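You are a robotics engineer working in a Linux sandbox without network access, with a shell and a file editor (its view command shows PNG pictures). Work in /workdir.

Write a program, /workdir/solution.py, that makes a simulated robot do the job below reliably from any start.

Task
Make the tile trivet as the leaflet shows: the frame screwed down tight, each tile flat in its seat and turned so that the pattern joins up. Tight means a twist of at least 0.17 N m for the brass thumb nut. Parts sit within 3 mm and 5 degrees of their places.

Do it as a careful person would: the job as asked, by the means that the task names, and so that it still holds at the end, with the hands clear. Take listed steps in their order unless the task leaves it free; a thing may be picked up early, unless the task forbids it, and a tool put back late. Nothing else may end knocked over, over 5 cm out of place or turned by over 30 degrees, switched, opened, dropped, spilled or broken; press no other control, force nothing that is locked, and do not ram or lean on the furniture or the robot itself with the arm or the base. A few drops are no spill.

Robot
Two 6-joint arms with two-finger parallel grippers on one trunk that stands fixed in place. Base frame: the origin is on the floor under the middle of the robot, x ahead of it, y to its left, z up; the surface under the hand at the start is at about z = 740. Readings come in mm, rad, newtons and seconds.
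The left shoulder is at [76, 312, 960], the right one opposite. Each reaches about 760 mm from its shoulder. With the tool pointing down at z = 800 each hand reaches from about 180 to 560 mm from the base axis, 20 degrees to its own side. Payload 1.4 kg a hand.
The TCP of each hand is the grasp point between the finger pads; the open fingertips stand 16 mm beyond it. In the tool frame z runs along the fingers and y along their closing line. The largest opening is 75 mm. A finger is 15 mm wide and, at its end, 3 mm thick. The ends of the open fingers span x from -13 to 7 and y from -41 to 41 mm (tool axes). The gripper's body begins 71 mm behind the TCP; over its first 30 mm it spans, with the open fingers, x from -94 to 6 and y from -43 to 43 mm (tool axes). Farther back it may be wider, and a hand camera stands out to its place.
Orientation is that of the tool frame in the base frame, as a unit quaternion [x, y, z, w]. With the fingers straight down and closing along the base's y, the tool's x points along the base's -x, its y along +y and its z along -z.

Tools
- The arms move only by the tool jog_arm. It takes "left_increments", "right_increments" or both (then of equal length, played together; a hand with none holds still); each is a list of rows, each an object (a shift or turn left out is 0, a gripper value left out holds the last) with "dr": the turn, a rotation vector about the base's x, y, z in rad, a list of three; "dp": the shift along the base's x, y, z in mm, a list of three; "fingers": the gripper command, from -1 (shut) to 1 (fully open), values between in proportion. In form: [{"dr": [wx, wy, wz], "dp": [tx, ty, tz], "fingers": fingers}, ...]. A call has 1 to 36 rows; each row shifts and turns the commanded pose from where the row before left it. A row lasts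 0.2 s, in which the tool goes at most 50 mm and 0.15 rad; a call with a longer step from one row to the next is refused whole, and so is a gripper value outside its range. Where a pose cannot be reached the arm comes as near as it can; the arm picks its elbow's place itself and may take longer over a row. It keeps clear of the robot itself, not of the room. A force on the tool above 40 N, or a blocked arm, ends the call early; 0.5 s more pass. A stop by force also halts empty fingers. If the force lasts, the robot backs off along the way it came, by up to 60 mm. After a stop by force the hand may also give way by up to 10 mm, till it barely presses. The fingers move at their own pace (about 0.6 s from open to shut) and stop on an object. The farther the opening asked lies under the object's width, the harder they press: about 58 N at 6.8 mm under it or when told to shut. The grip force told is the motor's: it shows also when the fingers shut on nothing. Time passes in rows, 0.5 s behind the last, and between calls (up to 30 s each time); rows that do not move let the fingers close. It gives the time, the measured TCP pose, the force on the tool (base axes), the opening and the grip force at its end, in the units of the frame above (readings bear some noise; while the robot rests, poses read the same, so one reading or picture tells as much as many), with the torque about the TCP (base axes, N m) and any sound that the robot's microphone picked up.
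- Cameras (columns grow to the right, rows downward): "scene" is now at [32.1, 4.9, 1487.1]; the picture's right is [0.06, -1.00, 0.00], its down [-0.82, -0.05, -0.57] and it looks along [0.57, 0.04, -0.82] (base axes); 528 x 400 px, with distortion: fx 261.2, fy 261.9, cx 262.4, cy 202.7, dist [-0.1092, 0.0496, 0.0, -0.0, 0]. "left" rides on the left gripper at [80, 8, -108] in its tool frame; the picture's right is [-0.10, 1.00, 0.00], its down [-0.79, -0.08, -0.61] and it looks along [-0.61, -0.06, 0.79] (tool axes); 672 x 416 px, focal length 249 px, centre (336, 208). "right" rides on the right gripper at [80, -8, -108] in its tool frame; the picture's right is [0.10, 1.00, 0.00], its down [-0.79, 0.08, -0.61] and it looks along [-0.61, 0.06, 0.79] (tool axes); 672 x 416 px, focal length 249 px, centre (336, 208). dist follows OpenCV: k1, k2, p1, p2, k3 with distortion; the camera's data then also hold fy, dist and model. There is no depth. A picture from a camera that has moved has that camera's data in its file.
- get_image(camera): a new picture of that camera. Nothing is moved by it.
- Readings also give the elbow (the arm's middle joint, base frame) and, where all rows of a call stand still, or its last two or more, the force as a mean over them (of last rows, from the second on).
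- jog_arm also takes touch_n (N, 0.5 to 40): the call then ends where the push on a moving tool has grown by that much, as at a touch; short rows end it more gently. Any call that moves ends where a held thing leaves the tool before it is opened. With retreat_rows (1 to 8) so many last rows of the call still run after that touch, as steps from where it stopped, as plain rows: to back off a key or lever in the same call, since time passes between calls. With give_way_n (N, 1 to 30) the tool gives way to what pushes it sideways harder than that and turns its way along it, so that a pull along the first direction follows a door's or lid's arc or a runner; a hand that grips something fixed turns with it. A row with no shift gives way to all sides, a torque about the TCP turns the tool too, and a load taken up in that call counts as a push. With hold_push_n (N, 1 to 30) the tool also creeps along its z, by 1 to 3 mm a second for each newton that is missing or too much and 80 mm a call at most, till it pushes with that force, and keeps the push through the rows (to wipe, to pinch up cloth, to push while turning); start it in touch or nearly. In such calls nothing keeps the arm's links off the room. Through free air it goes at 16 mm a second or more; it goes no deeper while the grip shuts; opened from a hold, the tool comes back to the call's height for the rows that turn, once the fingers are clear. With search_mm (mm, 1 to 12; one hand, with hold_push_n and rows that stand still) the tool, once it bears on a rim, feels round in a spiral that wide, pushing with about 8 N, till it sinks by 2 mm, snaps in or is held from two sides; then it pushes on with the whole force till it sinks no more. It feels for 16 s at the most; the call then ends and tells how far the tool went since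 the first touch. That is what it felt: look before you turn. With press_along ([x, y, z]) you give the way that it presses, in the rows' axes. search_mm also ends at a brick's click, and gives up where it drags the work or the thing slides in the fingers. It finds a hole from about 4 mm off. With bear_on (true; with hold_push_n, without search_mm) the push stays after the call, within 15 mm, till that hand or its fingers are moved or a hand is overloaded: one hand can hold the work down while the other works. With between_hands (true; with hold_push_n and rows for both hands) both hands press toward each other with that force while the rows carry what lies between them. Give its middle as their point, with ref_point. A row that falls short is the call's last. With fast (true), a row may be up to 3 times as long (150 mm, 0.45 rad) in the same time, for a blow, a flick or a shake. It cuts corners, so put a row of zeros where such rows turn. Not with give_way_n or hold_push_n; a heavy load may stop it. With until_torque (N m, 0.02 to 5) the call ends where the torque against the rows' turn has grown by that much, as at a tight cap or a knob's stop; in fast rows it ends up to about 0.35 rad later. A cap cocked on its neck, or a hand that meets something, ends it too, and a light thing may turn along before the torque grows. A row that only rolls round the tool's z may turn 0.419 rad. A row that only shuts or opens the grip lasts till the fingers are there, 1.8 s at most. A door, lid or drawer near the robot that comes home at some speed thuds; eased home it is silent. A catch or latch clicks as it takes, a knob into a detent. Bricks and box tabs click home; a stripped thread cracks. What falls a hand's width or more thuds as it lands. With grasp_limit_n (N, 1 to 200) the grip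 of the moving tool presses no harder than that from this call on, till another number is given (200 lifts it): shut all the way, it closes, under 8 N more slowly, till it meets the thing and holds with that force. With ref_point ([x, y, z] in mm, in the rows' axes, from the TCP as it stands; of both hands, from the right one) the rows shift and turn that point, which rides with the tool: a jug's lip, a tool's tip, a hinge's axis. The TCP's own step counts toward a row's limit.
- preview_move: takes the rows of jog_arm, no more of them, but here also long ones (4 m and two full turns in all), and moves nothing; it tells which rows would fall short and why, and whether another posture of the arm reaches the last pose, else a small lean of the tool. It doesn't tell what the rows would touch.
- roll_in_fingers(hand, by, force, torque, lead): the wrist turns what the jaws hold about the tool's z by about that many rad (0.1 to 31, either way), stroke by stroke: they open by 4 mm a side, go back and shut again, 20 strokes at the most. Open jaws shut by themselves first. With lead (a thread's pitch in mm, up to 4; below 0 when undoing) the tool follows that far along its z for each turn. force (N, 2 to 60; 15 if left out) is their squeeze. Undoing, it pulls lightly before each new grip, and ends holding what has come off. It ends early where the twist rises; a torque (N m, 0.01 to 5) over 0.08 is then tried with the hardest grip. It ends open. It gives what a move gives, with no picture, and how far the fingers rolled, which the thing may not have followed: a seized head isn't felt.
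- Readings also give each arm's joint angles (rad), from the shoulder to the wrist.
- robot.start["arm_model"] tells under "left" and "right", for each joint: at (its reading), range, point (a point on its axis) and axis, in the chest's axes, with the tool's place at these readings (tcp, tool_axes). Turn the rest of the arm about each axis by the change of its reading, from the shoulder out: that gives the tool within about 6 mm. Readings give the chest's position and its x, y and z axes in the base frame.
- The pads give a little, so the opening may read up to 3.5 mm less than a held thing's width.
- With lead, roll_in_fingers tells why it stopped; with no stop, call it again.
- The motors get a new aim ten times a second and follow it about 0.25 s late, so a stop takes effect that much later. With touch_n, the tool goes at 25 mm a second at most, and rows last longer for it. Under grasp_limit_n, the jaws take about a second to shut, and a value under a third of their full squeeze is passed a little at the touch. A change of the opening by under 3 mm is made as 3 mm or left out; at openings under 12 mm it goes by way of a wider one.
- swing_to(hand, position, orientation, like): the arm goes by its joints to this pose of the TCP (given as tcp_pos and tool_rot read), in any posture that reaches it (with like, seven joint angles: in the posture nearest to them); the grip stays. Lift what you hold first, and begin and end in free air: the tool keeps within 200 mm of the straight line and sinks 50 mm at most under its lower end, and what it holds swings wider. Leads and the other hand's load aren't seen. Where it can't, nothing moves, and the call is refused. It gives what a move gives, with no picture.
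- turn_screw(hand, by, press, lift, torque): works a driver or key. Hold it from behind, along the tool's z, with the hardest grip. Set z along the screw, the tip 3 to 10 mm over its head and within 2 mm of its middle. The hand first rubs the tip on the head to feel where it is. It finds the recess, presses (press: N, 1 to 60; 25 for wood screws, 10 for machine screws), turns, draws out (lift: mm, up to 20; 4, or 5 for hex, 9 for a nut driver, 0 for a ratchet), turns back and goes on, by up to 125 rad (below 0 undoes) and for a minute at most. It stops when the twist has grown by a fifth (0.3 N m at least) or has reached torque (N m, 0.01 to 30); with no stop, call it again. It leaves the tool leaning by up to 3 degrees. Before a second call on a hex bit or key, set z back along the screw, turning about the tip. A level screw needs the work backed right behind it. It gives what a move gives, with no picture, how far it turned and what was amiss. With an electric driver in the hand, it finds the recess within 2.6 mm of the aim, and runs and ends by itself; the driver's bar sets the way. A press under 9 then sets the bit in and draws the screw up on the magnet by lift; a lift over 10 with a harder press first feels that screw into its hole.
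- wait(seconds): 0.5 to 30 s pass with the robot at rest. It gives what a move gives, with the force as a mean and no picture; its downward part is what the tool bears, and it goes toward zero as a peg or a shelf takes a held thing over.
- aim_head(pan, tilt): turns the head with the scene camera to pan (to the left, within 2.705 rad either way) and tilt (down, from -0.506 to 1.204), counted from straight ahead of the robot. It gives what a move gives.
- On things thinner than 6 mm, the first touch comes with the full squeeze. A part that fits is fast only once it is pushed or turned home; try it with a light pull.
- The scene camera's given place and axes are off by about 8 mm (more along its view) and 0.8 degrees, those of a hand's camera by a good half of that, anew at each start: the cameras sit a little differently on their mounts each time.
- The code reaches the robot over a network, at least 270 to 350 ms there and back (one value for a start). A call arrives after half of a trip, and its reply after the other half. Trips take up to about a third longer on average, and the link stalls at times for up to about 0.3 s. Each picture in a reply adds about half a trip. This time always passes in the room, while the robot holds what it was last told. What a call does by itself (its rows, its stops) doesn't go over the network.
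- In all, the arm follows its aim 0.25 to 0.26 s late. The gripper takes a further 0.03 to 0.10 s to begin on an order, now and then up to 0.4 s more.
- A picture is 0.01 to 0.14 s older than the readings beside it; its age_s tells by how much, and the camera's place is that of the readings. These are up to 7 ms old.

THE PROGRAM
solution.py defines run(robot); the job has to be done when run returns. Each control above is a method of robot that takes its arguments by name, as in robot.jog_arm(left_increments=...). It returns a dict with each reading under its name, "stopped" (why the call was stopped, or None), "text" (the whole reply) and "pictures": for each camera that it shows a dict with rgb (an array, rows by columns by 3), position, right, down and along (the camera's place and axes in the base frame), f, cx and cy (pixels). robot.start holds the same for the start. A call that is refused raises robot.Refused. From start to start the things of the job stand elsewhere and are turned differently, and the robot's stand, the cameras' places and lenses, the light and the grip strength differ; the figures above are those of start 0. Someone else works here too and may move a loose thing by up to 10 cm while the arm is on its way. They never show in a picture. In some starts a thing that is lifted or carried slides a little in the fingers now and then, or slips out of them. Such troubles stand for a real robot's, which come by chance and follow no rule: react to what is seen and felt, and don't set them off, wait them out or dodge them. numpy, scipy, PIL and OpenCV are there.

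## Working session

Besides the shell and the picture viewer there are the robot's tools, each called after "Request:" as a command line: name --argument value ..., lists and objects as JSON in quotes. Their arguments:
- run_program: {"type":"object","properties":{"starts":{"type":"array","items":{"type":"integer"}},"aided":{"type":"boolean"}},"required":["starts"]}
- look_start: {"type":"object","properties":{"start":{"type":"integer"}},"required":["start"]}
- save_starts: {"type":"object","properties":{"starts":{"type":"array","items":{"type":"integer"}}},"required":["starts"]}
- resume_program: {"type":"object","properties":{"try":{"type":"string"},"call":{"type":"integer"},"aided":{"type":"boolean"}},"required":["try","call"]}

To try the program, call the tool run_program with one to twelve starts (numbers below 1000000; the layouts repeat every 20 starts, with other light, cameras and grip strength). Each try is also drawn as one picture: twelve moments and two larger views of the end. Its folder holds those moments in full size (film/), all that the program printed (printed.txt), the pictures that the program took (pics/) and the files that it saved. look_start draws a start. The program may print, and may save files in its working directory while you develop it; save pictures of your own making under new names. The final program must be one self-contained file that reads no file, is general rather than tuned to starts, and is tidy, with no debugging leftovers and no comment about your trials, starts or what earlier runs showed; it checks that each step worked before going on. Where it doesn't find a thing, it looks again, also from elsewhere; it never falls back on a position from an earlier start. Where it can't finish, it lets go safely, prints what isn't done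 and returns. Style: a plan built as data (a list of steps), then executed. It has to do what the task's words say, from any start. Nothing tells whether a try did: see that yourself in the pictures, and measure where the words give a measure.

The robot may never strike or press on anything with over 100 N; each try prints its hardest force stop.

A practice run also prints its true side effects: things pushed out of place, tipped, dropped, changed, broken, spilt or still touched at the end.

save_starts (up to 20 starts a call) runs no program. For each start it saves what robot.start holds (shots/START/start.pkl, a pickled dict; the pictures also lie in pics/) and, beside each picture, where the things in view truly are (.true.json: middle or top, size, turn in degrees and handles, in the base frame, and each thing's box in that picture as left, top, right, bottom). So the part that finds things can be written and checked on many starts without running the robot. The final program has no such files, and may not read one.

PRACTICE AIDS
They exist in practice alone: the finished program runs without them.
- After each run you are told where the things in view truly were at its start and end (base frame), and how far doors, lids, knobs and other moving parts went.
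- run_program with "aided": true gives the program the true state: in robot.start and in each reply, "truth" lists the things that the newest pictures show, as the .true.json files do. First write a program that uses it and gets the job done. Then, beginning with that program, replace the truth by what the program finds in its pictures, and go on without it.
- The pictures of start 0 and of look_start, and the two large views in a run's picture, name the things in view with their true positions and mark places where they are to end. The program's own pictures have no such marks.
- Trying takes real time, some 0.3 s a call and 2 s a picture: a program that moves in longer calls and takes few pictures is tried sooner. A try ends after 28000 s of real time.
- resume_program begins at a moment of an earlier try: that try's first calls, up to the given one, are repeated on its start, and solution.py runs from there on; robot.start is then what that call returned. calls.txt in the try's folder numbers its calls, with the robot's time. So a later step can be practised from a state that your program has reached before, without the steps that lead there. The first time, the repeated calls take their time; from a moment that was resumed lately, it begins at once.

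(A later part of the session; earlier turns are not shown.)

```bash
cd /workdir && cat src/j_work.py
```

```text
# ---------------------------------------------------------------- picking up and putting down

HOVER = 45.0
STRETCH = 7.0  # the cost from which on a grip is too far out to be sure
PUSH_LENGTH = 45.0
FREE_TABLE = [(x, y) for x in (330, 290) for y in range(-420, 421, 60)]  # where parts may be set down


def tip_tolerance(mm, up):
    return tolerance(np.eye(4), (mm, mm, up), (2.5, 2.5, 2))


class Handler(Bench):
    """Carries parts about."""

    def __init__(self, robot):
        super().__init__(robot)
        self.shunned = collections.Counter()  # added cost of (hand, grip) pairs that have failed

    def in_the_way(self, part):
        """Everything but the table and this part."""
        return Obstacles([part_box(other) for other in self.parts if other is not part] + fixture_boxes(self.board)[1:])

    def stops(self, part, around=(330, 0)):
        """The options for setting a part down on the free table, near a point and turned every way."""
        kind, others, obstacles = part.kind, self.in_the_way(part), self.obstacles(part)
        turns = [turn(z=angle) for angle in np.arange(0, kind.period - 1e-6, np.pi / 4)]
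        if tilt_of(part.T) > 45 * DEG:
            turns += [turn(z=angle) @ turn(y=-tilt) for angle in np.arange(8) * np.pi / 4 for tilt in (SIDE_REST, 100 * DEG)]
        found, spots = [], 0
        for point in sorted(FREE_TABLE, key=lambda point: norm(np.subtract(point, around))):
            places = [self.resting(kind, shift(*point) @ T) for T in turns]
            points = [apply(T, surface_of(kind)) for T in places]
            places = [T for T, p in zip(places, points) if others.distances(p).min() > 28 and p[:, 0].min() > 230]
            found += [options(self.hands, kind, T, obstacles) for T in places]
            spots += bool(places)
            if spots == 4:
                break
        return found

    def ways_to_take(self, part, obstacles=None):
        T = part.T if part.astray else self.resting(part.kind, part.T)
        ways = options(self.hands, part.kind, T, obstacles or self.obstacles(part))
        ways.cost += [[self.shunned[hand, grip] for grip in grips_for(part.kind)] for hand in self.hands]
        return ways

    def approach(self, part, choose):
        """Brings a hand over a part for the move that choose finds for it, choosing anew after a close look."""
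        move = choose(part)
        for _ in range(4):
            if move.hand is None:
                raise Trouble(f"no hand can take the {part.kind.name}")
            hand, planned = move.hand, move.start @ move.grip.tool
            log("TAKE", part.kind.name, describe(move))  # DEV
            self.give_room(hand)
            hand.travel(shift(z=HOVER) @ planned, move.grip.opening)
            self.inspect(hand, part)
            move = choose(part)
            if move.hand is hand:
                change = gap(move.start @ move.grip.tool, planned)
                if norm(change[:3]) < 30 and norm(change[3:]) < 50 * DEG:
                    return move
        raise Trouble(f"the {part.kind.name} keeps being somewhere else")

    def take(self, part, move):
        """Lowers the open fingers round a part, looking as they go, grips it and sees how it is held."""
        hand, grip, above = move.hand, move.grip, part.kind.size[2] + 2
        log("  with", describe(move), show(gap(part.T, np.eye(4))), truth_near(part.T))  # DEV
        part.T = pose(part.T[:3, 3], move.start[:3, :3])
        hand.reach(shift(z=above + 1) @ part.T @ grip.tool, grip.opening)
        for height, mm, up in ((above - 1, 2.5, 3), (0, 2, 0.7), (0, 2, 0.7), (0, 2, 0.8), (0, 2.5, 1)):
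            before = part.T
            self.inspect(hand, part)
            if norm(gap(part.T, before)[:3]) > 12 or norm(gap(part.T, before)[3:]) > 30 * DEG:
                raise Trouble(f"the {part.kind.name} has been moved")
            goal, weight = shift(z=height) @ part.T @ grip.tool, tip_tolerance(mm, up)
            log("  tip off", show(gap(hand.tool @ pose(TIP), goal @ pose(TIP))))  # DEV
            if hand.miss(goal, pose(TIP), weight) < 1:
                if not height:
                    break
                goal = part.T @ grip.tool
            if norm(gap(goal, hand.tool)[:3]) > 7:
                hand.reach(goal, step=6)
            else:
                hand.settle(goal, weight, tries=2)
        hand.set_fingers(0, rows=4)
        log("  closed", hand.opening, hand.reply[hand.name + "_finger_force"])  # DEV
        if hand.opening < min(grip.width, part.kind.size[1]) - 7:
            raise Trouble(f"the fingers missed the {part.kind.name}")
        hand.held, hand.hold = part, inv(hand.tool) @ part.T
        hand.hold[1, 3] = inv(grip.tool)[1, 3]
        hand.reach(shift(z=16) @ hand.tool, step=6)
        self.see_held(hand, hand.look(), anew=True)
        log("  hold off", show(gap(hand.hold, inv(grip.tool))), hand.opening)  # DEV

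    def let_go(self, hand, room):
        """Opens by so much beyond the part and lifts the fingers off it."""
        part = hand.held
        hand.send([hand.q])
        part.T, part.astray, hand.held = hand.tool @ hand.hold, False, None
        hand.set_fingers(min(hand.opening + 2 + room, FULL_OPENING), rows=4)
        hand.reach(shift(z=25) @ hand.tool, step=7)

    def set_down(self, hand, place):
        hand.travel(shift(z=8) @ place @ inv(hand.hold))
        self.see_held(hand, hand.look())
        hand.reach(shift(z=-1) @ place @ inv(hand.hold), step=4)
        self.let_go(hand, 10)

    def put_aside(self, hand):
        """Lays what a hand holds on the free table, as level as the hand can."""
        others, up = self.in_the_way(hand.held), hand.hold[:3, 2]
        lean = np.clip(np.arctan2(-up[0], -up[2]), -20 * DEG, 44 * DEG)

        def worth(tool):
            points = apply(tool @ hand.hold, surface_of(hand.held.kind))
            room = min(others.distances(points).min(), 3 * others.clearance(tool, hand.opening + 12), points[:, 0].min() - 200, 35)
            return room - 3 * reach_cost(hand, tool) - apart(tool, hand.tool) / 50

        tools = [hand_pose((*point, SAFE_Z), bearing(hand.name, point) + swing * DEG, lean)
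                 for point in FREE_TABLE for swing in (0, -45, 45, -90, 90)]
        tool = max((shift(z=TABLE_Z - 1 - hand.lowest(T)) @ T for T in tools), key=worth)
        log("ASIDE", hand.held.kind.name, tool[:3, 3])  # DEV
        hand.travel(shift(z=12) @ tool)
        hand.reach(tool, step=4)
        self.let_go(hand, 10)

    def plan_push(self, part):
        """The hand, its first pose and the way for pushing a tile by its side, slantwise toward that hand."""
        others, obstacles, ways = self.in_the_way(part), self.obstacles(part), []
        outline = apply(part.T, surface_of(part.kind))
        outline[:, 2] = MAT_Z + 5
        for hand, side, depth, lean in itertools.product(self.hands, (-1, 1), (7, 12, 17), (33, 40, 44, 47, 50)):
            toward = bearing(hand.name, part.T[:, 3])
            frame = pose(part.T[:3, 3]) @ turn(z=toward)
            along, across, _ = apply(inv(frame), outline).T
            half = (-side * across[along > depth - 10]).max()
            tip = apply(frame, (depth + 3, -side * (half + 10), 0.5))
            rolled = pose(TIP) @ turn(z=side * np.pi / 2) @ pose(-TIP)  # on its side the hand reaches farther
            tool = hand_pose(tip, toward, lean * DEG) @ rolled
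            way = frame[:3, :3] @ [-0.35, 0.94 * side, 0] * (10 + PUSH_LENGTH)
            shares = np.linspace(0, 1, 7)[:, None]
            crowding = max(0.0, 3 - min(obstacles.clearance(pose(d) @ tool, 0) for d in shares * way))
            blocked = np.mean([others.distances(outline + d).min() < 2 for d in shares * way])
            away = -side * wrap(yaw_of(part.T) - toward, np.pi / 2)  # above 0, the side would glance off the finger
            cost = reach_cost(hand, tool) + 2 * crowding + 8 * blocked - depth / 6 + 3 * max(0.0, away)
            ways.append((cost + norm(part.T[:3, 3] + way - base_of(hand.name)) / 20, hand, tool, way))
        cost, hand, tool, way = min(ways, key=lambda way: way[0])
        log("  push cost", round(cost, 1), hand.name, "lean", round(tilt_of(tool @ FINGERS_DOWN) / DEG), hand.joints_for(tool).round(2), way, round(obstacles.clearance(tool, 0), 1))  # DEV
        if not np.isfinite(cost):
            raise Trouble(f"no hand gets at the {part.kind.name}")
        return hand, tool, way

    def push(self, part):
        """Slides a tile nearer with the shut fingertips."""
        hand, tool, way = self.plan_push(part)
        for _ in range(3):
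            self.give_room(hand)
            hand.travel(shift(z=35) @ tool, 0)
            self.inspect(hand, part)
            looking, planned = hand, tool
            hand, tool, way = self.plan_push(part)
            if hand is looking and apart(tool, planned) < 25:
                break
        log("PUSH", part.kind.name, show(gap(part.T, np.eye(4))), truth_near(part.T))  # DEV
        for height, up in (12, 3), (0, 1.5):
            hand.reach(shift(z=height) @ tool, step=6)
            hand.settle(shift(z=height) @ tool, tip_tolerance(3, up), tries=3)
        log("  tip off", show(gap(hand.tool @ pose(TIP), tool @ pose(TIP))))  # DEV
        hand.reach(pose(way) @ tool, step=5)
        log("  pushed", show(gap(hand.tool @ pose(TIP), pose(way) @ tool @ pose(TIP))))  # DEV
        hand.reach(pose(0.9 * way + [0, 0, 35]) @ tool, step=7)
        part.T = pose(0.7 * way) @ part.T
        self.inspect(hand, part)
        log("  pushed to", show(gap(part.T, np.eye(4))), truth_near(part.T))  # DEV

    def bring_within_reach(self, part):
        """Pushes a tile nearer while the hands could take it only at a stretch or not at all."""
        for _ in range(4):
            beside_base = self.level_under(apply(part.T, surface_of(part.kind))).max() <= MAT_Z
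            if part.kind not in TILES or not beside_base or cheapest(part.kind, self.ways_to_take(part)) < STRETCH:
                return
            self.push(part)

    def fetch(self, part):
        """Brings a part forward to the free table."""
        def choose(part):
            here = self.ways_to_take(part)
            return min((best_move(self.hands, part.kind, here, stop) for stop in stops), key=lambda move: move.cost, default=Move(np.inf))

        self.bring_within_reach(part)
        stops = self.stops(part, (330, 240 * np.sign(part.T[1, 3])))
        move = self.approach(part, choose)
        self.take(part, move)
        self.set_down(move.hand, move.end)

    def fetch_from_behind(self):
        """Brings forward the parts that would be hard to take once the trivet has grown in front of them."""
        self.survey()
        trivet = [part_box(Part(seat.kind, self.board @ seat.T, seat)) for seat in SEATS]
        later = Obstacles(fixture_boxes(self.board) + trivet)
        for part in self.loose():
            if part.kind not in RAILS and part.T[0, 3] > self.board[0, 3] and cheapest(part.kind, self.ways_to_take(part, later)) > STRETCH:
                self.fetch(part)

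    def clear_way(self, parts):
        """Fetches another part that keeps the hands from all of these."""
        for part, other in sorted(itertools.product(parts, self.loose()), key=lambda pair: apart(pair[0].T, pair[1].T)):
            if other is not part and apart(part.T, other.T) < 200 and np.isfinite(cheapest(other.kind, self.ways_to_take(other))):
                if np.isfinite(cheapest(part.kind, self.ways_to_take(part, self.obstacles(part, other)))):
                    return self.fetch(other)
        self.fetch(parts[0])

    def free_hands(self):
        """Whatever has happened: lays down what is held, lets go of what is gripped, and lifts the hands."""
        self.surveyed = False
        for hand in self.hands:
            hand.send([hand.q] * 3)
            if hand.held and hand.opening < 8:
                log("DROPPED", hand.held.kind.name, hand.tool[:3, 3])  # DEV
                hand.held.T, hand.held.astray, hand.held = hand.tool @ hand.hold, True, None
            if hand.lowest(hand.tool) < SAFE_Z - 5:
                if not hand.held:
                    hand.set_fingers(min(hand.opening + 10, FULL_OPENING))
                hand.reach(hand.raised(hand.tool), step=7)
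            hand.take_command()
            if hand.held:
                self.put_aside(hand)


# ---------------------------------------------------------------- fitting parts


def seat_tolerance(kind, place, mm, up):
    along, across = np.broadcast_to(mm, 2)
    if kind in RAILS:
        return tolerance(place, (along, across, up), (4, 0.7, along * 0.5))
    return tolerance(place, (along, across, up), (1.8, 1.8, 30 if kind is NUT else 1.0))


def bearing_points(kind, at):
    """Where a part bears on its seat, given its pose in the seat's frame; they lie at height 0 when it sits."""
    points = [(-STUD, 0, 0), (STUD, 0, 0)] if kind in RAILS else [(0, 0, 0)] if kind is NUT else np.c_[SIGNS, np.zeros(4)] * 25
    down = np.array([0, 0, kind.size[2] / 2])
    return apply(at, points - down) + down


def height_over(kind, at):
    return bearing_points(kind, at)[:, 2].max()


def sits(seat, at):
    """Whether a part is in its seat, given its pose in the seat's frame; a tile on a rib is tilted by 3 degrees."""
    if seat.kind is NUT:
        return norm(at[:2, 3]) < 3.5 and at[2, 3] < seat.stop + 3.5
    low = height_over(seat.kind, at) if seat.kind in RAILS else at[2, 3]
    return norm(at[:2, 3]) < 3 and abs(yaw_of(at)) < 3 * DEG and low < 1.7 and tilt_of(at) < 1.8 * DEG


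class Fitter(Handler):
    """Brings parts into their seats, watching part and base in the same picture."""

    def sight(self, hand, place):
        """Where the place (in the base's frame) is now, and the held part's pose in the place's frame."""
        view = hand.look()
        self.see_held(hand, view)
        T = self.see_board(hand, view, [(inv(hand.mount) @ hand.hold, hand.held.kind.faces)]) @ place
        log("  at", show(gap(inv(T) @ hand.tool @ hand.hold, np.eye(4))), "hold", show(gap(hand.hold, np.eye(4))[:3]), hand.q[2].round(2))  # DEV
        return T, inv(T) @ hand.tool @ hand.hold

    def line_up(self, hand, place, aim, mm, done=lambda at: False, tries=14):
        """Nudges the held part onto the arc along which the shoulder alone lowers it to the aim."""
        for count in range(tries + 1):
            T, at = self.sight(hand, place)
            fall = hand.fall(hand.hold)
            shear = np.eye(6) - np.outer(fall - np.eye(6)[2], np.eye(6)[2])
            goal = moved(T @ inv(place) @ aim, fall * 2.7) @ inv(hand.hold)
            weight = seat_tolerance(hand.held.kind, T, mm, 1.8) @ shear
            log("     miss", (weight @ gap(goal @ hand.hold, hand.tool @ hand.hold)).round(1))  # DEV
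            if done(at) or hand.miss(goal, hand.hold, weight) < 1 + 0.06 * count or count == tries:
                return at
            room = self.obstacles(hand.held).clearance(self.board @ inv(hand.board) @ goal, hand.opening)
            if hand.margin(goal) < -0.03 or room < -3:
                raise Trouble(f"the {hand.held.kind.name} has turned in the fingers")
            if np.abs(hand.joints_for(goal) - hand.q).max() > 0.07:
                hand.reach(goal, step=6)
            else:
                hand.nudge(hand.best_step(goal, hand.hold, weight))

    def pass_gate(self, hand, place, aim, mm):
        """Lowers the held part through a narrow place, swaying it where it bears on the rim."""
        kind = hand.held.kind
        level = height_over(kind, inv(place) @ aim)

        def through(at):
            return height_over(kind, at) < level - 2.2 and apart(place @ at, aim) < 5

        for _ in range(3):
            at = self.line_up(hand, place, aim, mm, through)
            if through(at):
                return
            hand.sink(height_over(kind, at) - level + (6 if kind is NUT else 4.5))
            for sway in (2, 4, 0):
                _, at = self.sight(hand, place)
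                if through(at):
                    return
                if not sway or apart(place @ at, aim) > 3.5:
                    break
                log("  wiggle")  # DEV
                hand.wiggle(1.5, sway)
            log("  not in")  # DEV
            hand.sink(-7)
        raise Trouble(f"the {kind.name} does not go in")

    def bottom_out(self, hand, place, height):
        """Brings a part that is guided already down to a height over its seat, as far as it will go."""
        for sway in (0, 0, 2, 3):
            T, at = self.sight(hand, place)
            left = height_over(hand.held.kind, at) - height
            if left < 1.3:
                return
            if sway:
                hand.wiggle(1.5, sway)
            elif left > 4:
                hand.reach(T @ shift(z=height - 1) @ inv(hand.hold), step=4)
            else:
                hand.sink(left + 1.5)

    def lay(self, hand, place, drop):
        """Moves a tile out against the frame, which guides it, and lowers it between the ribs."""
        outward = np.sign(place[:2, 3].round())
        if outward.any():
            height = drop if outward.all() else max(drop, 5.5)
            hand.reach(hand.board @ shift(*(1.6 * outward), height) @ place @ inv(hand.hold), step=4)
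        if not outward.all():
            room = np.abs(place[:2, :2].T) @ np.where(outward, 2.0, 0.5)
            at = self.line_up(hand, place, shift(*(0.3 * outward), max(drop, RIB_HEIGHT)) @ place, room, tries=6)
            hand.sink(height_over(hand.held.kind, at) - drop + 1)

    def insert(self, hand, seat, place, grip):
        part, kind = hand.held, seat.kind
        entry = seat.gates[0].over(place) if seat.gates else shift(z=RIB_HEIGHT) @ place
        tip, _ = min(tipped(kind), key=lambda way: way[1] + reach_cost(hand, self.board @ entry @ way[0] @ inv(hand.hold)))
        drop = 0 if kind is NUT else min(7.0, drop_height(self.obstacles(part), self.board @ place @ inv(hand.hold), grip))
        log("INSERT", seat.name, "drop", drop, "slant", tilt_of(tip) / DEG)  # DEV
        hand.travel(self.board @ shift(z=9) @ entry @ tip @ inv(hand.hold))
        for gate in seat.gates:
            if gate.height > drop + 1.5:
                self.pass_gate(hand, place, gate.over(place) @ tip, gate.room)
        if kind in TILES:
            self.lay(hand, place, drop)
        elif tilt_of(tip) < 7 * DEG:
            self.bottom_out(hand, place, max(drop, seat.stop))
        self.let_go(hand, 5)
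        self.confirm(hand, part, seat, place)

    def see_seated(self, hand, view, part, place, height):
        """The pose of a part in the frame of a place on the base, where it is expected at a height."""
        kind, expected = part.kind, shift(z=height) @ place
        board = self.see_board(hand, view, [(inv(view.camera) @ self.board_for(hand) @ expected, kind.faces)], part)
        if kind is NUT:
            trials = [(expected, (0.5, 0.5, 2.5), (0.3, 0.3, 0.01))]
        else:
            slants = [shift(z=4) @ turn(x=x * DEG, y=y * DEG / (4 if kind in RAILS else 1)) for x, y in ((10, 0), (-10, 0), (0, 10), (0, -10))]
            trials = [(expected, (0.8, 0.8, 2), (3, 3, 1))] + [(expected @ slant, (3, 3, 3), (5, 5, 3)) for slant in slants]
        found = best_fit(self.see_part(hand, view, part, board @ T, mm, degrees, shadowed=True) for T, mm, degrees in trials)
        trace(hand, view, "seated", found)  # DEV
        at = inv(board @ place) @ view.camera @ found.T
        log("  seated", show(gap(at, np.eye(4))), "height", round(height_over(kind, at), 1), round(found.agree, 2), truth_near(board @ place))  # DEV
        return at, found.agree

    def pressing_pose(self, part, point):
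        """The hand and the pose, as upright as may be, that put the shut fingertips on a point of a part."""
        obstacles = self.obstacles(part)

        def cost(way):
            hand, tool = way
            crowding = max(0.0, 3 - obstacles.clearance(shift(z=2) @ tool, 8))
            return reach_cost(hand, tool) + 2.5 * tilt_of(tool @ FINGERS_DOWN) + crowding + apart(tool, hand.tool) / 400

        return min(((hand, hand_pose(point, bearing(hand.name, point) + swing * DEG, lean * DEG))
                    for hand in self.hands for swing in (0, -25, 25) for lean in (8, 16, 24, 33, 40, 46)), key=cost)

    def rub(self, part, spot):
        """Bears on a spot of a part that hangs in its seat and circles, so that it slips in; gives the hand."""
        hand, tool = self.pressing_pose(part, apply(part.T, spot))
        log("RUB", hand.name, "lean", round(tilt_of(tool @ FINGERS_DOWN) / DEG))  # DEV
        self.give_room(hand)
        hand.travel(shift(z=14) @ tool, 0)
        view = hand.look()
        tool = self.see_board(hand, view, [(inv(view.camera) @ part.T, part.kind.faces)], part) @ inv(self.board) @ tool
        angles = np.linspace(0, 4 * np.pi, 21)
        rounds = [(r * np.cos(a), r * np.sin(a), -6) for a, r in zip(angles, np.minimum(6, 5 * np.minimum(angles, angles[::-1])))]
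        hand.follow([hand.joints_for(shift(*point) @ tool) for point in [(0, 0, 8), (0, 0, 3), (0, 0, -2)] + rounds])
        log("  rubbed", show(gap(hand.tool, tool)), hand.reply[hand.name + "_contact_force"])  # DEV
        hand.reach(shift(z=28) @ tool, step=7)
        return hand

    def confirm(self, hand, part, seat, place):
        """Checks that a part sits in its seat, and rubs it in where it hangs."""
        part.seat, part.astray = None, True
        for rubs_left in (3, 2, 1, 0):
            at, agree = self.see_seated(hand, hand.look(), part, place, seat.stop)
            if agree < 0.4:
                raise Lost(f"the {seat.name} is not in its seat")
            if sits(seat, at):
                part.T = self.board @ place @ shift(*np.clip(at[:2, 3], -0.5, 0.5), seat.stop) @ turn(z=yaw_of(at))
                part.seat, part.astray = seat, False
                return
            part.T = self.board @ place @ at
            if part.kind is NUT or not rubs_left:
                raise Trouble(f"the {seat.name} does not sit in its seat")
            higher_end = -62 * np.sign(at[2, 0]) * (-1) ** rubs_left if part.kind in RAILS else 0
            hand = self.rub(part, (higher_end, 0, part.kind.size[2] / 2))

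    def revisit(self, part, seat):
        """Goes to look at a part that seems to be in its seat."""
        place = min(twins(seat.kind, seat.T), key=lambda T: norm(gap(self.board @ T, part.T)[3:]))
        hand, tool = self.pressing_pose(part, apply(self.board @ place, (0, 0, seat.kind.size[2] / 2)))
        self.give_room(hand)
        hand.travel(shift(z=28) @ tool, FULL_OPENING)
        self.confirm(hand, part, seat, place)

    def part_in(self, seat):
        return next((part for part in self.parts if part.seat is seat), None)

    def carry(self, seat):
        """Takes the handiest loose part a step on toward a seat: into it, or to the table for another grip."""
        kind, goal = seat.kind, self.board @ seat.T
        if not self.loose(kind):
            raise Lost(f"no {kind.name} is to be seen")
        for part in self.loose(kind):
            turned = 0 if kind is NUT else abs(wrap(yaw_of(part.T) - yaw_of(goal), kind.period))
            if part.astray and part.failures < 2 and apart(part.T, goal) < 12 and turned < 15 * DEG:
                part.failures += 1
                return self.revisit(part, seat)
        there = options(self.hands, kind, goal, self.obstacles(*(part for part in self.loose(kind) if part.astray)), seated=True)
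        known_stops = functools.cache(lambda part, toppled: self.stops(part))

        def choose(part):
            return first_move(self.hands, kind, self.ways_to_take(part), there, lambda: known_stops(part, tilt_of(part.T) > 45 * DEG))

        costs = {part: choose(part).cost + 2 * part.failures - 50 * part.astray for part in self.loose(kind)}
        part = min(costs, key=costs.get)
        if not np.isfinite(costs[part]):
            return self.clear_way(self.loose(kind))
        part.failures += 1
        move = self.approach(part, choose)
        self.shunned[move.hand, move.grip] += 1
        self.take(part, move)
        if move.final:
            self.insert(move.hand, seat, inv(self.board) @ move.end, move.grip)
        else:
            self.set_down(move.hand, move.end)
        self.shunned[move.hand, move.grip] -= 1
        part.failures = 0

    def install(self, seat):
        for _ in range(6):
            if self.part_in(seat):
                return
            self.survey()
            self.carry(seat)
        if not self.part_in(seat):
            raise Trouble(f"no way was found to bring a {seat.kind.name} to its seat")

    def review(self):
        """Looks at all the tiles once more, and goes to any that does not seem to lie flat."""
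        for seat in TILE_SEATS:
            self.install(seat)
        hand = min(self.hands, key=lambda hand: norm(self.board[:3, 3] - base_of(hand.name)))
        view, doubtful = self.overlook(hand, 0, 12, 60, 70), []
        for seat in TILE_SEATS:
            at, agree = self.see_seated(hand, view, self.part_in(seat), seat.T, 0)
            if agree < 0.5 or not sits(seat, at):
                doubtful.append(seat)
        for seat in doubtful:
            self.revisit(self.part_in(seat), seat)


# ---------------------------------------------------------------- screwing

NUT_OPENING = 42.0
THREAD_PITCH = 1.0
FEELING_TURN = 18 * DEG
TIGHT = 0.2  # N m beyond the friction of the arm and the thread


class Assembler(Fitter):
    """Also screws the nuts down."""

    def nut_height(self, hand, part):
        """How far a nut stands above the frame: reckoned from its turns, and corrected by a look."""
        place = self.board @ part.seat.T
        height = part.T[2, 3] - place[2, 3]
        at, agree = self.see_seated(hand, hand.look(), part, part.seat.T, height)
        if agree < 0.25:
            part.seat, part.astray = None, True
            raise Lost("a thumb nut is not on its stud")
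        part.T = shift(z=height + 0.6 * agree * (at[2, 3] - height)) @ place
        return part.T[2, 3] - place[2, 3]

    def stroke(self, hand, axis, angle, idle):
        """Grips a nut and turns it, first a short way to feel its twist; gives that, and the angle made."""
        hand.set_fingers(0, rows=1)
        start = hand.tool
        felt = hand.twist(axis, start, 0, -FEELING_TURN)
        twist = felt - min(np.median(idle or [0.1]), 0.15)
        idle.append(felt)
        log("  felt", round(felt, 2), round(twist, 2), hand.reply[hand.name + "_contact_force"], hand.opening)  # DEV
        if twist < TIGHT:
            with contextlib.suppress(Stopped):
                end = hand.twist(axis, start, -FEELING_TURN, angle, until_torque=float(np.clip(TIGHT + 0.03 - twist, 0.12, 0.22)))
                log("     end", round(end, 2))  # DEV
        hand.send([hand.q])
        return twist, angle / 2 + wrap(yaw_of(hand.tool @ inv(start)) - angle / 2)

    def tighten(self, seat):
        """Screws a nut down stroke by stroke, till it stands on the frame and its twist is felt twice."""
        self.install(seat)
        part = self.part_in(seat)
        hand, tool = screwing_grip(self.hands, self.board @ seat.T)
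        back, fore = stroke_ends(hand, self.board @ seat.T, tool)
        middle, idle, tight = inv(self.board @ seat.T) @ tool, [], 0
        log("TIGHTEN", seat.name, hand.name, round(back / DEG), round(fore / DEG), "lean", round(tilt_of(tool @ FINGERS_DOWN) / DEG))  # DEV

        def grip_at(angle):
            return self.board_for(hand) @ inv(self.board) @ pose(part.T[:3, 3], (self.board @ seat.T)[:3, :3]) @ turn(z=angle) @ middle

        self.give_room(hand)
        hand.travel(shift(z=16) @ grip_at(back), NUT_OPENING)
        self.nut_height(hand, part)
        hand.reach(grip_at(back), step=6)
        for _ in range(int(12 * 2 * np.pi / (back - fore)) + 6):
            height = self.nut_height(hand, part)
            hand.settle(grip_at(back), tip_tolerance(2.5, 1.8), tries=3)
            if hand.miss(grip_at(back), pose(TIP), tip_tolerance(3.5, 2.8)) > 1.2:
                log("  unsettled", show(gap(hand.tool @ pose(TIP), grip_at(back) @ pose(TIP))))  # DEV
                continue
            twist, turned = self.stroke(hand, hand.board @ seat.T, fore - back, idle)
            log("  turned", round(turned / DEG), "height", round(height, 1))  # DEV
            tight = tight + 1 if twist >= TIGHT and height < 1.5 else 0
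            part.T = shift(z=THREAD_PITCH * turned / (2 * np.pi)) @ part.T
            hand.set_fingers(NUT_OPENING, rows=2)
            if tight == 2:
                break
            hand.follow([hand.joints_for(grip_at(angle)) for angle in eased(back + turned, back, 0.125)])
            hand.command += 0.6 * (hand.q - hand.command)
        hand.reach(shift(z=22) @ hand.tool, step=7)
        hand.take_command()
        if tight < 2:
            raise Trouble(f"the {seat.name} does not come tight")
```

```bash
cd /workdir && cat src/a_base.py src/b_arm.py src/d_models.py
```

```text
"""Builds the tile trivet: rails, thumb nuts and tiles, each guided by the hand cameras."""
import collections
import contextlib
import functools
import itertools
from dataclasses import dataclass, field

import cv2
import numpy as np
from numpy.lib.stride_tricks import sliding_window_view
from scipy.optimize import least_squares
from scipy.spatial import ConvexHull
from scipy.spatial.transform import Rotation

# ---------------------------------------------------------------- poses (4 x 4, mm)

DEG = np.pi / 180


def pose(p=(0, 0, 0), R=None):
    T = np.eye(4)
    T[:3, 3] = p
    if R is not None:
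        T[:3, :3] = R
    return T


def shift(x=0.0, y=0.0, z=0.0):
    return pose((x, y, z))


def turn(x=0.0, y=0.0, z=0.0):
    return pose(R=cv2.Rodrigues(np.array([x, y, z], float))[0])


def inv(T):
    return pose(-T[:3, :3].T @ T[:3, 3], T[:3, :3].T)


def apply(T, points):
    return np.asarray(points, float) @ T[:3, :3].T + T[:3, 3]


def rotvec(R):
    return Rotation.from_matrix(R[:3, :3]).as_rotvec()


def gap(A, B):
    """Shift and turn that take pose B to pose A, in the axes that both are given in."""
    return np.r_[A[:3, 3] - B[:3, 3], rotvec(A[:3, :3] @ B[:3, :3].T)]


def moved(T, d):
    """The inverse of gap: T shifted by d[:3] and turned about its own origin by d[3:]."""
    return pose(T[:3, 3] + d[:3], turn(*d[3:])[:3, :3] @ T[:3, :3])


def blend(A, B, t):
    return moved(A, gap(B, A) * t)


def swung(axis, angle, T):
    """T turned about the z axis of another pose."""
    return axis @ turn(z=angle) @ inv(axis) @ T


def eased(start, end, step):
    """Values that lead from start to end by about step, and by less at both ends."""
    count = int(abs(end - start) / step) + 2
    steps = np.r_[0.4, np.ones(count - 1), 0.4]
    return start + (end - start) * np.cumsum(steps) / steps.sum()


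def yaw_of(T):
    return np.arctan2(T[1, 0] - T[0, 1], T[0, 0] + T[1, 1])


def tilt_of(T):
    return np.arccos(np.clip(T[2, 2], -1, 1))


def wrap(a, period=2 * np.pi):
    return (a + period / 2) % period - period / 2


def norm(v):
    return float(np.linalg.norm(v))


# ---------------------------------------------------------------- arm geometry
# Joints: base yaw, shoulder, elbow, wrist pitch, wrist side, roll.

SIDE = {"left": 1.0, "right": -1.0}
UPPER_ARM, FOREARM, ELBOW_BEND = 264.0, float(np.hypot(245, 60)), float(np.arctan2(60, 245))
WRIST, HAND, TCP_OFFSET, SHOULDER_OFFSET = 74.05, 166.3, 44.0, 20.0
JOINT_LOW = np.array([-2.5, -1.5, 0.40, -1.53, -1.53, -2.05])
JOINT_HIGH = np.array([2.5, 2.05, 3.05, 1.53, 1.53, 2.05])
FINGERS_DOWN = turn(y=np.pi)
TIP = np.array([6.0, 0.0, 16.0])  # the corner of the fingertips that is lowest when the hand leans outward
FULL_OPENING = 75.0


def base_of(name):
    return np.array([60.0, 300.0 * SIDE[name], 960.0])


def forward(name, q):
    fore, lean = q[1] + q[2] - ELBOW_BEND, np.pi - q[1] - q[2] - q[3]
    out = SHOULDER_OFFSET + UPPER_ARM * np.sin(q[1]) + FOREARM * np.sin(fore) + WRIST * np.sin(lean)
    up = UPPER_ARM * np.cos(q[1]) + FOREARM * np.cos(fore) - WRIST * np.cos(lean)
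    R = (turn(z=q[0]) @ turn(y=-lean) @ turn(x=q[4]) @ FINGERS_DOWN @ turn(z=q[5]))[:3, :3]
    return pose(base_of(name) + [out * np.cos(q[0]), out * np.sin(q[0]), up] + R @ [TCP_OFFSET, 0, HAND], R)


def inverse(name, T, least_elbow=ELBOW_BEND):
    """Joint angles for a tool pose; where that is too far away, the arm points at it with the elbow at its least."""
    wrist = T[:3, 3] - T[:3, :3] @ [TCP_OFFSET, 0, HAND] - base_of(name)
    yaw = np.arctan2(wrist[1], wrist[0])
    local = turn(z=-yaw) @ T
    side, lean = np.arcsin(np.clip(local[1, 2], -1, 1)), np.arctan2(local[0, 2], -local[2, 2])
    roll = yaw_of((turn(y=-lean) @ turn(x=side) @ FINGERS_DOWN).T @ pose(R=local[:3, :3]))
    out = np.hypot(wrist[0], wrist[1]) - SHOULDER_OFFSET - WRIST * np.sin(lean)
    up = wrist[2] + WRIST * np.cos(lean)
    bend = np.arccos(np.clip((out ** 2 + up ** 2 - UPPER_ARM ** 2 - FOREARM ** 2) / (2 * UPPER_ARM * FOREARM), -1, 1))
    bend = max(bend, least_elbow - ELBOW_BEND)
    shoulder = np.arctan2(out, up) - np.arctan2(FOREARM * np.sin(bend), UPPER_ARM + FOREARM * np.cos(bend))
    elbow = bend + ELBOW_BEND
    return np.array([yaw, shoulder, elbow, np.pi - lean - shoulder - elbow, side, roll])


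def joint_margin(q):
    return float(min((q - JOINT_LOW).min(), (JOINT_HIGH - q).min()))


def jacobian(pose_of, q):
    T = pose_of(q)
    return np.column_stack([gap(pose_of(q + 1e-5 * axis), T) / 1e-5 for axis in np.eye(6)])


def hand_pose(tip, azimuth, lean):
    """The tool pose with the fingertips' corner at tip, the fingers leaning toward the azimuth."""
    return pose(tip) @ turn(z=azimuth) @ turn(y=-lean) @ FINGERS_DOWN @ pose(-TIP)


def bearing(name, point):
    d = np.asarray(point)[:2] - base_of(name)[:2]
    return np.arctan2(d[1], d[0])


def gravity_load(q):
    """The weight's moment on shoulder and elbow, as a share of that of the outstretched arm."""
    fore = np.sin(q[1] + q[2] - ELBOW_BEND)
    return np.array([0.55 * np.sin(q[1]) + 0.45 * np.sin(fore), fore])


# ---------------------------------------------------------------- moving a soft arm with friction

FRICTION = np.array([[7, 10, 14, 22, 19, 13], [7, 13, 19, 22, 19, 13]]) * 1e-3  # rad trailed, going up and down
LOAD_FRICTION = np.outer([28e-3, 36e-3], np.eye(6)[1])  # added at the shoulder under the full weight
RUNNING_FRICTION = np.array([3, 2, 2, 5, 6, 6]) * 1e-3  # added in long moves
BREAKAWAY = np.array([2.2, 1.45, 1.7, 1.6, 1.3, 1.45])  # the least pulse that moves a joint, over its friction
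PULSE_GAIN = np.array([0.45, 0.7, 0.9, 0.5, 0.3, 0.38])  # how far it moves for what the pulse has beyond that
SCATTER = np.array([1.5, 3.5, 6.0, 2.5, 1.3, 1.3]) * 1e-3  # how exactly it makes a small step
LONGEST_PULSE = 0.016
STIFFNESS = np.array([80.0, 80.0, 80.0, 10.0, 10.0, 10.0]) * 1e3  # N mm / rad
SLIDING = 0.5  # the pull that it takes to slide a thing, over the press on it
SHOULDER = np.eye(6)[1]
SUBSETS = [np.array(s) for s in itertools.product((False, True), repeat=6) if any(s)]


class Trouble(Exception):
    """A step did not work out; the plan may try it again."""


class Lost(Trouble):
    """A part is not where it was believed to be."""


class Stopped(Trouble):
    """A move ended early."""


class Arm:
    """One arm: its readings, its calibration, and moves that allow for the joints' friction."""

    def __init__(self, robot, name):
        self.robot, self.name = robot, name
        self.calibration = np.zeros(11)  # joint zeros, sag of shoulder and elbow, shift of the base
        self.boost = np.zeros((2, 6))  # what pulses have lacked lately, going up and down
        self.read(robot.start)
        self.command = self.q.copy()

    def read(self, reply):
        s = SIDE[self.name]
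        a = np.array(reply[self.name + "_joint angles"])
        q = np.array([-s * a[0], a[1], a[3], a[4], s * (a[5] - np.pi / 2), -s * a[6]])
        told = pose(reply[self.name + "_tcp_pos"], Rotation.from_quat(reply[self.name + "_tool_rot"]).as_matrix())
        weight = 1 / np.array([0.1, 0.1, 0.1, 1e-3, 1e-3, 1e-3])
        J = jacobian(lambda j: forward(self.name, j), q) * weight[:, None]
        self.q = q + np.linalg.solve(J.T @ J + np.eye(6) / 1e-3 ** 2, J.T @ (gap(told, forward(self.name, q)) * weight))
        self.opening = reply[self.name + "_opening"]
        self.reply = reply

    def true_pose(self, q, calibration=None):
        c = self.calibration if calibration is None else calibration
        return pose(c[8:]) @ forward(self.name, q + self.joint_errors(q, c))

    @staticmethod
    def joint_errors(q, c):
        return c[:6] + np.r_[0, c[6:8] * gravity_load(q), 0, 0, 0]

    @property
    def tool(self):
        return self.true_pose(self.q)

    def joints_for(self, T):
        q = inverse(self.name, pose(-self.calibration[8:]) @ T, JOINT_LOW[2] + self.calibration[2] + self.calibration[7])
        return q - self.joint_errors(q - self.calibration[:6], self.calibration)

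    def margin(self, T):
        """How far (rad) the joints stay from their ends, with the command that holds them there."""
        true_bend = inverse(self.name, pose(-self.calibration[8:]) @ T)[2]
        return min(joint_margin(self.joints_for(T)) - 0.03, true_bend - JOINT_LOW[2])

    def lead(self, q, direction):
        """How far the command has to run ahead of joints that move in these directions."""
        width = FRICTION + LOAD_FRICTION * abs(gravity_load(q)[0])
        return direction * np.where(direction > 0, width[0], width[1])

    def send(self, commands, fingers=None, **options):
        """Plays joint commands as rows; fingers maps the index of a command to an opening."""
        rows, last = [], self.command
        for index, command in enumerate(commands):
            command = np.clip(command, JOINT_LOW, JOINT_HIGH)
            whole = gap(forward(self.name, command), forward(self.name, last))
            count = int(max(norm(whole[:3]) / 45, norm(whole[3:]) / 0.14)) + 1
            poses = [forward(self.name, q) for q in np.linspace(last, command, count + 1)]
            steps = [gap(b, a) for a, b in zip(poses, poses[1:])]
            new = [{"dp": d[:3].tolist(), "dr": d[3:].tolist()} for d in steps]
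            if fingers and index in fingers:
                new[0]["fingers"] = float(np.clip(2 * fingers[index] / FULL_OPENING - 1, -1, 1))
            rows += new
            last = command
        self.command = last
        for first in range(0, len(rows), 36):
            self.read(self.robot.jog_arm(**{self.name + "_increments": rows[first:first + 36]}, **options))
            if self.reply["stopped"]:
                self.command = self.q.copy()
                raise Stopped(f"the {self.name} arm was {self.reply['stopped']}")

    def take_command(self):
        """Sets the commanded pose anew, a little above where the hand is: stops and fixed things shift it."""
        self.command = self.q.copy()
        for lift in (10, 30, 0):
            q = inverse(self.name, shift(z=lift) @ forward(self.name, self.q), JOINT_LOW[2] + 0.05)
            q = np.clip(q, JOINT_LOW + 0.05, JOINT_HIGH - 0.05)
            T = forward(self.name, q)
            try:
                self.read(self.robot.swing_to(hand=self.name, position=T[:3, 3].tolist(),
                                              orientation=Rotation.from_matrix(T[:3, :3]).as_quat().tolist()))
            except self.robot.Refused:
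                continue
            self.command = q
            return

    def leading(self, path, start):
        """Commands that make the joints follow the path from start on."""
        steps = np.diff([start] + list(path), axis=0)
        running = RUNNING_FRICTION * np.clip(np.abs(steps).sum(0) / 0.12, 0, 1)
        directions = np.clip(steps / 1.5e-3, -1, 1)
        return [q + self.lead(q, direction) + running * direction for q, direction in zip(path, directions)]

    def line(self, start, goal, step=40.0, spin=0.13):
        """Joint waypoints along a straight line of the tool, slower toward its end."""
        whole = gap(goal, start)
        count = max(norm(whole[:3]) / step, norm(whole[3:]) / spin, 1e-3)
        ease = [count - left for left in (0.75, 0.2) if left < count]
        marks = (list(np.linspace(0, ease[0], int(np.ceil(ease[0])) + 1)[1:-1]) if ease else []) + ease + [count]
        return [self.joints_for(blend(start, goal, mark / count)) for mark in marks]

    def follow(self, path, opening=None, opening_at=0):
        """Runs along joint waypoints and leaves the command where it holds the joints still."""
        commands = self.leading(path, self.q)
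        self.boost *= 0.8
        self.send(commands + [commands[-1]] * 2 + [path[-1]], None if opening is None else {opening_at: opening})

    def nudge(self, change):
        """A small step of some joints while the others stay stuck: a short pulse that just frees them."""
        start, direction = self.q, np.sign(change)
        if np.abs(change).max() > LONGEST_PULSE:
            return self.follow([start + change])
        ways = np.array([direction > 0, direction < 0])
        pulse = BREAKAWAY * self.lead(start, direction) + 0.85 * change / PULSE_GAIN + direction * (self.boost * ways).sum(0)
        self.send([start + pulse, start + change])
        short = (start + 0.85 * change - self.q) * direction
        self.boost = np.clip(self.boost + ways * np.clip(0.5 * short / PULSE_GAIN, -4e-3, 4e-3), -8e-3, 14e-3)

    def fall(self, part):
        """How something in the hand moves for each mm that the shoulder alone lifts it."""
        way = gap(self.true_pose(self.q + 1e-4 * SHOULDER) @ part, self.tool @ part)
        return way / way[2]

    def sink(self, depth):
        """Lowers the hand with the shoulder alone: how far is not exact, but the way is."""
        self.follow([self.q + SHOULDER * depth / norm(self.tool[:2, 3] - base_of(self.name)[:2])])

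    def wiggle(self, press, sway, turns=2):
        """Bears down with so many newtons and sways the wrist in a circle, so that a part finds its way."""
        start, out = self.q, norm(self.tool[:2, 3] - base_of(self.name)[:2])
        down = self.lead(start, SHOULDER) + SHOULDER * press * out / STIFFNESS[1]
        width = self.lead(start, np.ones(6)) * 1.25 + sway / np.array([np.inf, np.inf, np.inf, 240, 170, 250])
        angles = np.arange(8 * turns) * np.pi / 4
        rounds = [start + down + width * [0, 0, 0, np.cos(a), np.sin(a), np.sin(1.5 * a)] for a in angles]
        self.send(rounds + [start + down] * 2 + [start])
        self.send([self.q])

    def scrape(self, tools, press):
        """Runs the fingertips along tool poses, bearing down with so many newtons and pulling along the way."""
        path = [self.joints_for(T) for T in tools]
        commands, ahead = [], np.diff([apply(T, TIP) for T in tools[:1] + tools], axis=0)
        for q, command, way in zip(path, self.leading(path, self.q), ahead):
            force = press * (SLIDING * way / max(norm(way), 1) - [0, 0, 1])
            commands.append(command + force @ jacobian(lambda j: self.true_pose(j) @ pose(TIP), q)[:3] / STIFFNESS)
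        self.send([(self.q + commands[0]) / 2, commands[0]] + commands + [commands[-1], path[-1]])

    def twist(self, axis, start, first, last, **options):
        """Turns a gripped thing about an axis, bearing down a little; the angles count from the start pose."""
        path = [self.joints_for(shift(z=-min(2, 3 * abs(a))) @ swung(axis, a, start)) for a in eased(first, last, 0.125)]
        commands = self.leading(path, self.q)
        self.send(commands + [commands[-1]] * 2, **options)
        return self.reply[self.name + "_wrist_torque"][2]

    def best_step(self, goal, part, weight):
        """The joint step expected to leave the least weighted error of a point that the hand carries."""
        error = weight @ gap(goal @ part, self.tool @ part)
        J = weight @ jacobian(lambda q: self.true_pose(q) @ part, self.q)
        noise = (J ** 2).sum(0) * SCATTER ** 2
        best = (error @ error, np.zeros(6))
        for used in SUBSETS:
            A = J[:, used]
            step = np.linalg.solve(A.T @ A + np.eye(used.sum()) * 0.03 / 0.03 ** 2, A.T @ error)
            cost = norm(error - A @ step) ** 2 + noise[used].sum()
            if cost < best[0]:
                best = (cost, np.zeros(6))
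                best[1][used] = step
        return best[1]

    def miss(self, goal, part, weight):
        return float(np.abs(weight @ gap(goal @ part, self.tool @ part)).max())

    def settle(self, goal, weight, part=pose(TIP), tries=5):
        """Brings the tool to the goal, going by the readings, till the weighted error is under one."""
        for _ in range(tries):
            if self.miss(goal, part, weight) < 1:
                return True
            step = self.best_step(goal, part, weight)
            if not step.any():
                break
            self.nudge(step)
        return self.miss(goal, part, weight) < 1

    def set_fingers(self, opening, rows=3, **options):
        self.send([self.command] * rows, {0: opening}, **options)


def tolerance(frame, mm, degrees):
    """Weights for errors, from what is allowed along and about the axes of a frame."""
    return np.diag(1 / np.r_[mm, np.array(degrees) * DEG]) @ np.kron(np.eye(2), frame[:3, :3].T)


# ---------------------------------------------------------------- what the things look like (mm)

PLYWOOD, RIB, STEEL = (222, 200, 150), (200, 195, 190), (185, 185, 195)
PINE, WALNUT, BRASS, RUBBER = (215, 170, 110), (118, 74, 64), (140, 100, 25), (35, 32, 32)
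WHITE, YELLOW, BLUE = (230, 230, 228), (225, 185, 35), (45, 70, 160)
GREEN, RED, CLAY = (65, 135, 80), (185, 65, 45), (135, 65, 40)

TABLE_Z, MAT_Z, BOARD_Z = 740.0, 748.0, 757.0
BOARD_HALF, PITCH, RIB_HEIGHT = 103.0, 53.2, 2.8
STUD, STUD_HEIGHT = 91.0, 21.0
MAT_X, MAT_Y = (-121, 200), (-444, 444)  # from the base's middle, as are the two battens of the rack
BATTENS_X, BATTENS_Y, BATTEN_TOP = ((-55, -45), (45, 55)), (-354, -150), 755.0
WALL_Y = 585.0  # the wall at the table's left end, less some room
SIGNS = list(itertools.product((-1, 1), repeat=2))


def board_faces():
    """The base in its jig, with the origin in the middle of its top."""
    half, low = BOARD_HALF, MAT_Z - BOARD_Z
    faces = box((-half, half), (-half, half), (low, 0), PLYWOOD, side_shade=0.5)
    for s in (-1, 1):
        across, along = (s * PITCH / 2 - 0.9, s * PITCH / 2 + 0.9), (-71.5, 71.5)
        faces += box(across, along, (0, RIB_HEIGHT), RIB, side_shade=0.4)
        faces += box(along, across, (0, RIB_HEIGHT), RIB, side_shade=0.4)
        faces += box((-14, 14), (s * half, s * (half + 9.5)), (low, low + 6), PINE)
    for a, b in SIGNS:
        faces += lathe(a * STUD, b * STUD, [(2.9, 0), (2.9, STUD_HEIGHT - 1.5), (2.1, STUD_HEIGHT)], STEEL, 12, side_shade=0.8)
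        faces += box((a * half, a * (half + 9.5)), (b * 46, b * 74), (low, low + 6), PINE)
    return faces


def rail_faces(colour, lap):
    faces = box((-78.35, 78.35), (-12, 12), (-5.1, 5.3), colour)
    for s in (-1, 1):
        faces += box((s * 78.35, s * BOARD_HALF), (-12, 12), lap, colour)
        faces.append(Face(circle(s * STUD, 0, lap[1] + 0.05, 3.6), np.array([0, 0, 1.0]), np.float32(colour) * 0.3))
    return faces


def nut_faces():
    faces = lathe(0, 0, [(11.75, -3), (11.75, 7.2), (11, 8)], BRASS, 24, side_shade=1)
    faces += lathe(0, 0, [(7.4, -8), (7.4, -3)], BRASS, side_shade=1)
    for face in faces:
        if face.normal[2] < -0.99:
            face.colour = face.colour * np.float32([0.95, 0.75, 0.6])
    return faces + [Face(circle(0, 0, -8.05, 3.1), np.array([0, 0, -1.0]), np.float32(RUBBER))]


def tile_glaze(name, per_mm=8):
    """A tile's pattern as a bitmap, and where that lies. Outward is +x, for a corner tile +x +y."""
    image = np.zeros((52 * per_mm, 52 * per_mm, 3), np.uint8)

    def fill(outline, colour, drawn_round):
        points = [np.int32(np.rint(((outline[:, :2] + 26) * per_mm - 0.5) * 16))]
        cv2.fillPoly(image, points, colour, cv2.LINE_AA, 4)
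        if drawn_round:
            cv2.polylines(image, points, True, (90, 80, 60), 1, cv2.LINE_AA, 4)

    def disc(centre, radius, colour, drawn_round=False):
        fill(circle(*centre, 0, radius, 180), colour, drawn_round)

    def leaf(centre, angle, first, last, width, colour):
        t = np.linspace(0, 1, 40)
        half = np.c_[first + (last - first) * t, width * np.sin(np.pi * t), 0 * t]
        fill(apply(shift(*centre) @ turn(z=angle), np.r_[half, half[::-1] * [1, -1, 1]]), colour, True)

    if name == "middle tile":
        image[:] = WHITE
        disc((0, 0), 24.6, GREEN)
        for quarter in np.arange(4) * np.pi / 2:
            leaf((0, 0), quarter, 3.5, 22.1, 4.2, WHITE)
            leaf((0, 0), quarter + np.pi / 4, 5, 17.7, 2.55, WHITE)
        disc((0, 0), 4.5, YELLOW)
    else:
        hub = (-52, -52 if name == "corner tile" else 0)
        image[:] = BLUE
        for radius, colour in ((74.9, WHITE), (71.3, YELLOW), (32.7, WHITE)):
            disc(hub, radius, colour, radius < 74)
        if name == "edge tile":
            leaf((0, 0), 0, -18.8, 17.1, 8.2, WHITE)
            disc((8.5, 0), 3.9, RED)
        else:
            leaf(hub, np.pi / 4, 36.7, 73.1, 12, BLUE)
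            leaf(hub, np.pi / 4, 78.2, 107.2, 5.8, WHITE)
    return image, shift(0.5 / per_mm - 26, 0.5 / per_mm - 26, 6) @ np.diag([1 / per_mm, 1 / per_mm, 1, 1])


def tile_faces(name):
    cut = 1.5 if name == "middle tile" else 0
    corners = {(a * x, b * y, z) for a, b in SIGNS for x, y in ((25, 25 - cut), (25 - cut, 25)) for z in (-5.55, 6)}
    return hull_faces(sorted(corners), CLAY, texture=tile_glaze(name))


def finger_points(opening):
    """For each finger the corners of its lower and of its upper half, in the tool's frame."""
    sections = [(16, -5, 0, 1.92, 1.92), (-12.9, -31.5, 0.73, 3, 7.36), (-57, -69.4, 2.85, 10, 25.76)]
    rings = [np.array([[far, inner, z], [far, thin, z], [6, thick, z], [6, inner, z]]) for z, far, inner, thin, thick in sections]
    return [(np.r_[a, b] + [0, opening / 2, 0]) * [1, s, 1] for s in (-1, 1) for a, b in zip(rings, rings[1:])]


def finger_faces(opening):
    return [face for points in finger_points(opening) for face in hull_faces(points, RUBBER, side_shade=1)]


@dataclass(eq=False)
class Kind:
    """A kind of part, with the origin in its middle; it looks the same when turned by period."""
    name: str
    size: tuple
    period: float
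    faces: list
    count: int


LIGHT_RAIL = Kind("light rail", (206, 24, 11), np.pi, rail_faces(PINE, (-5.1, 0)), 2)
DARK_RAIL = Kind("dark rail", (206, 24, 11), np.pi, rail_faces(WALNUT, (0.1, 5.3)), 2)
NUT = Kind("thumb nut", (24, 24, 16), 15 * DEG, nut_faces(), 4)
MIDDLE_TILE = Kind("middle tile", (50, 50, 12), np.pi / 2, tile_faces("middle tile"), 1)
EDGE_TILE = Kind("edge tile", (50, 50, 12), 2 * np.pi, tile_faces("edge tile"), 4)
CORNER_TILE = Kind("corner tile", (50, 50, 12), 2 * np.pi, tile_faces("corner tile"), 4)
RAILS, TILES = (LIGHT_RAIL, DARK_RAIL), (MIDDLE_TILE, EDGE_TILE, CORNER_TILE)
BOARD = Kind("base", (206, 206, 0), 0, board_faces(), 1)
```

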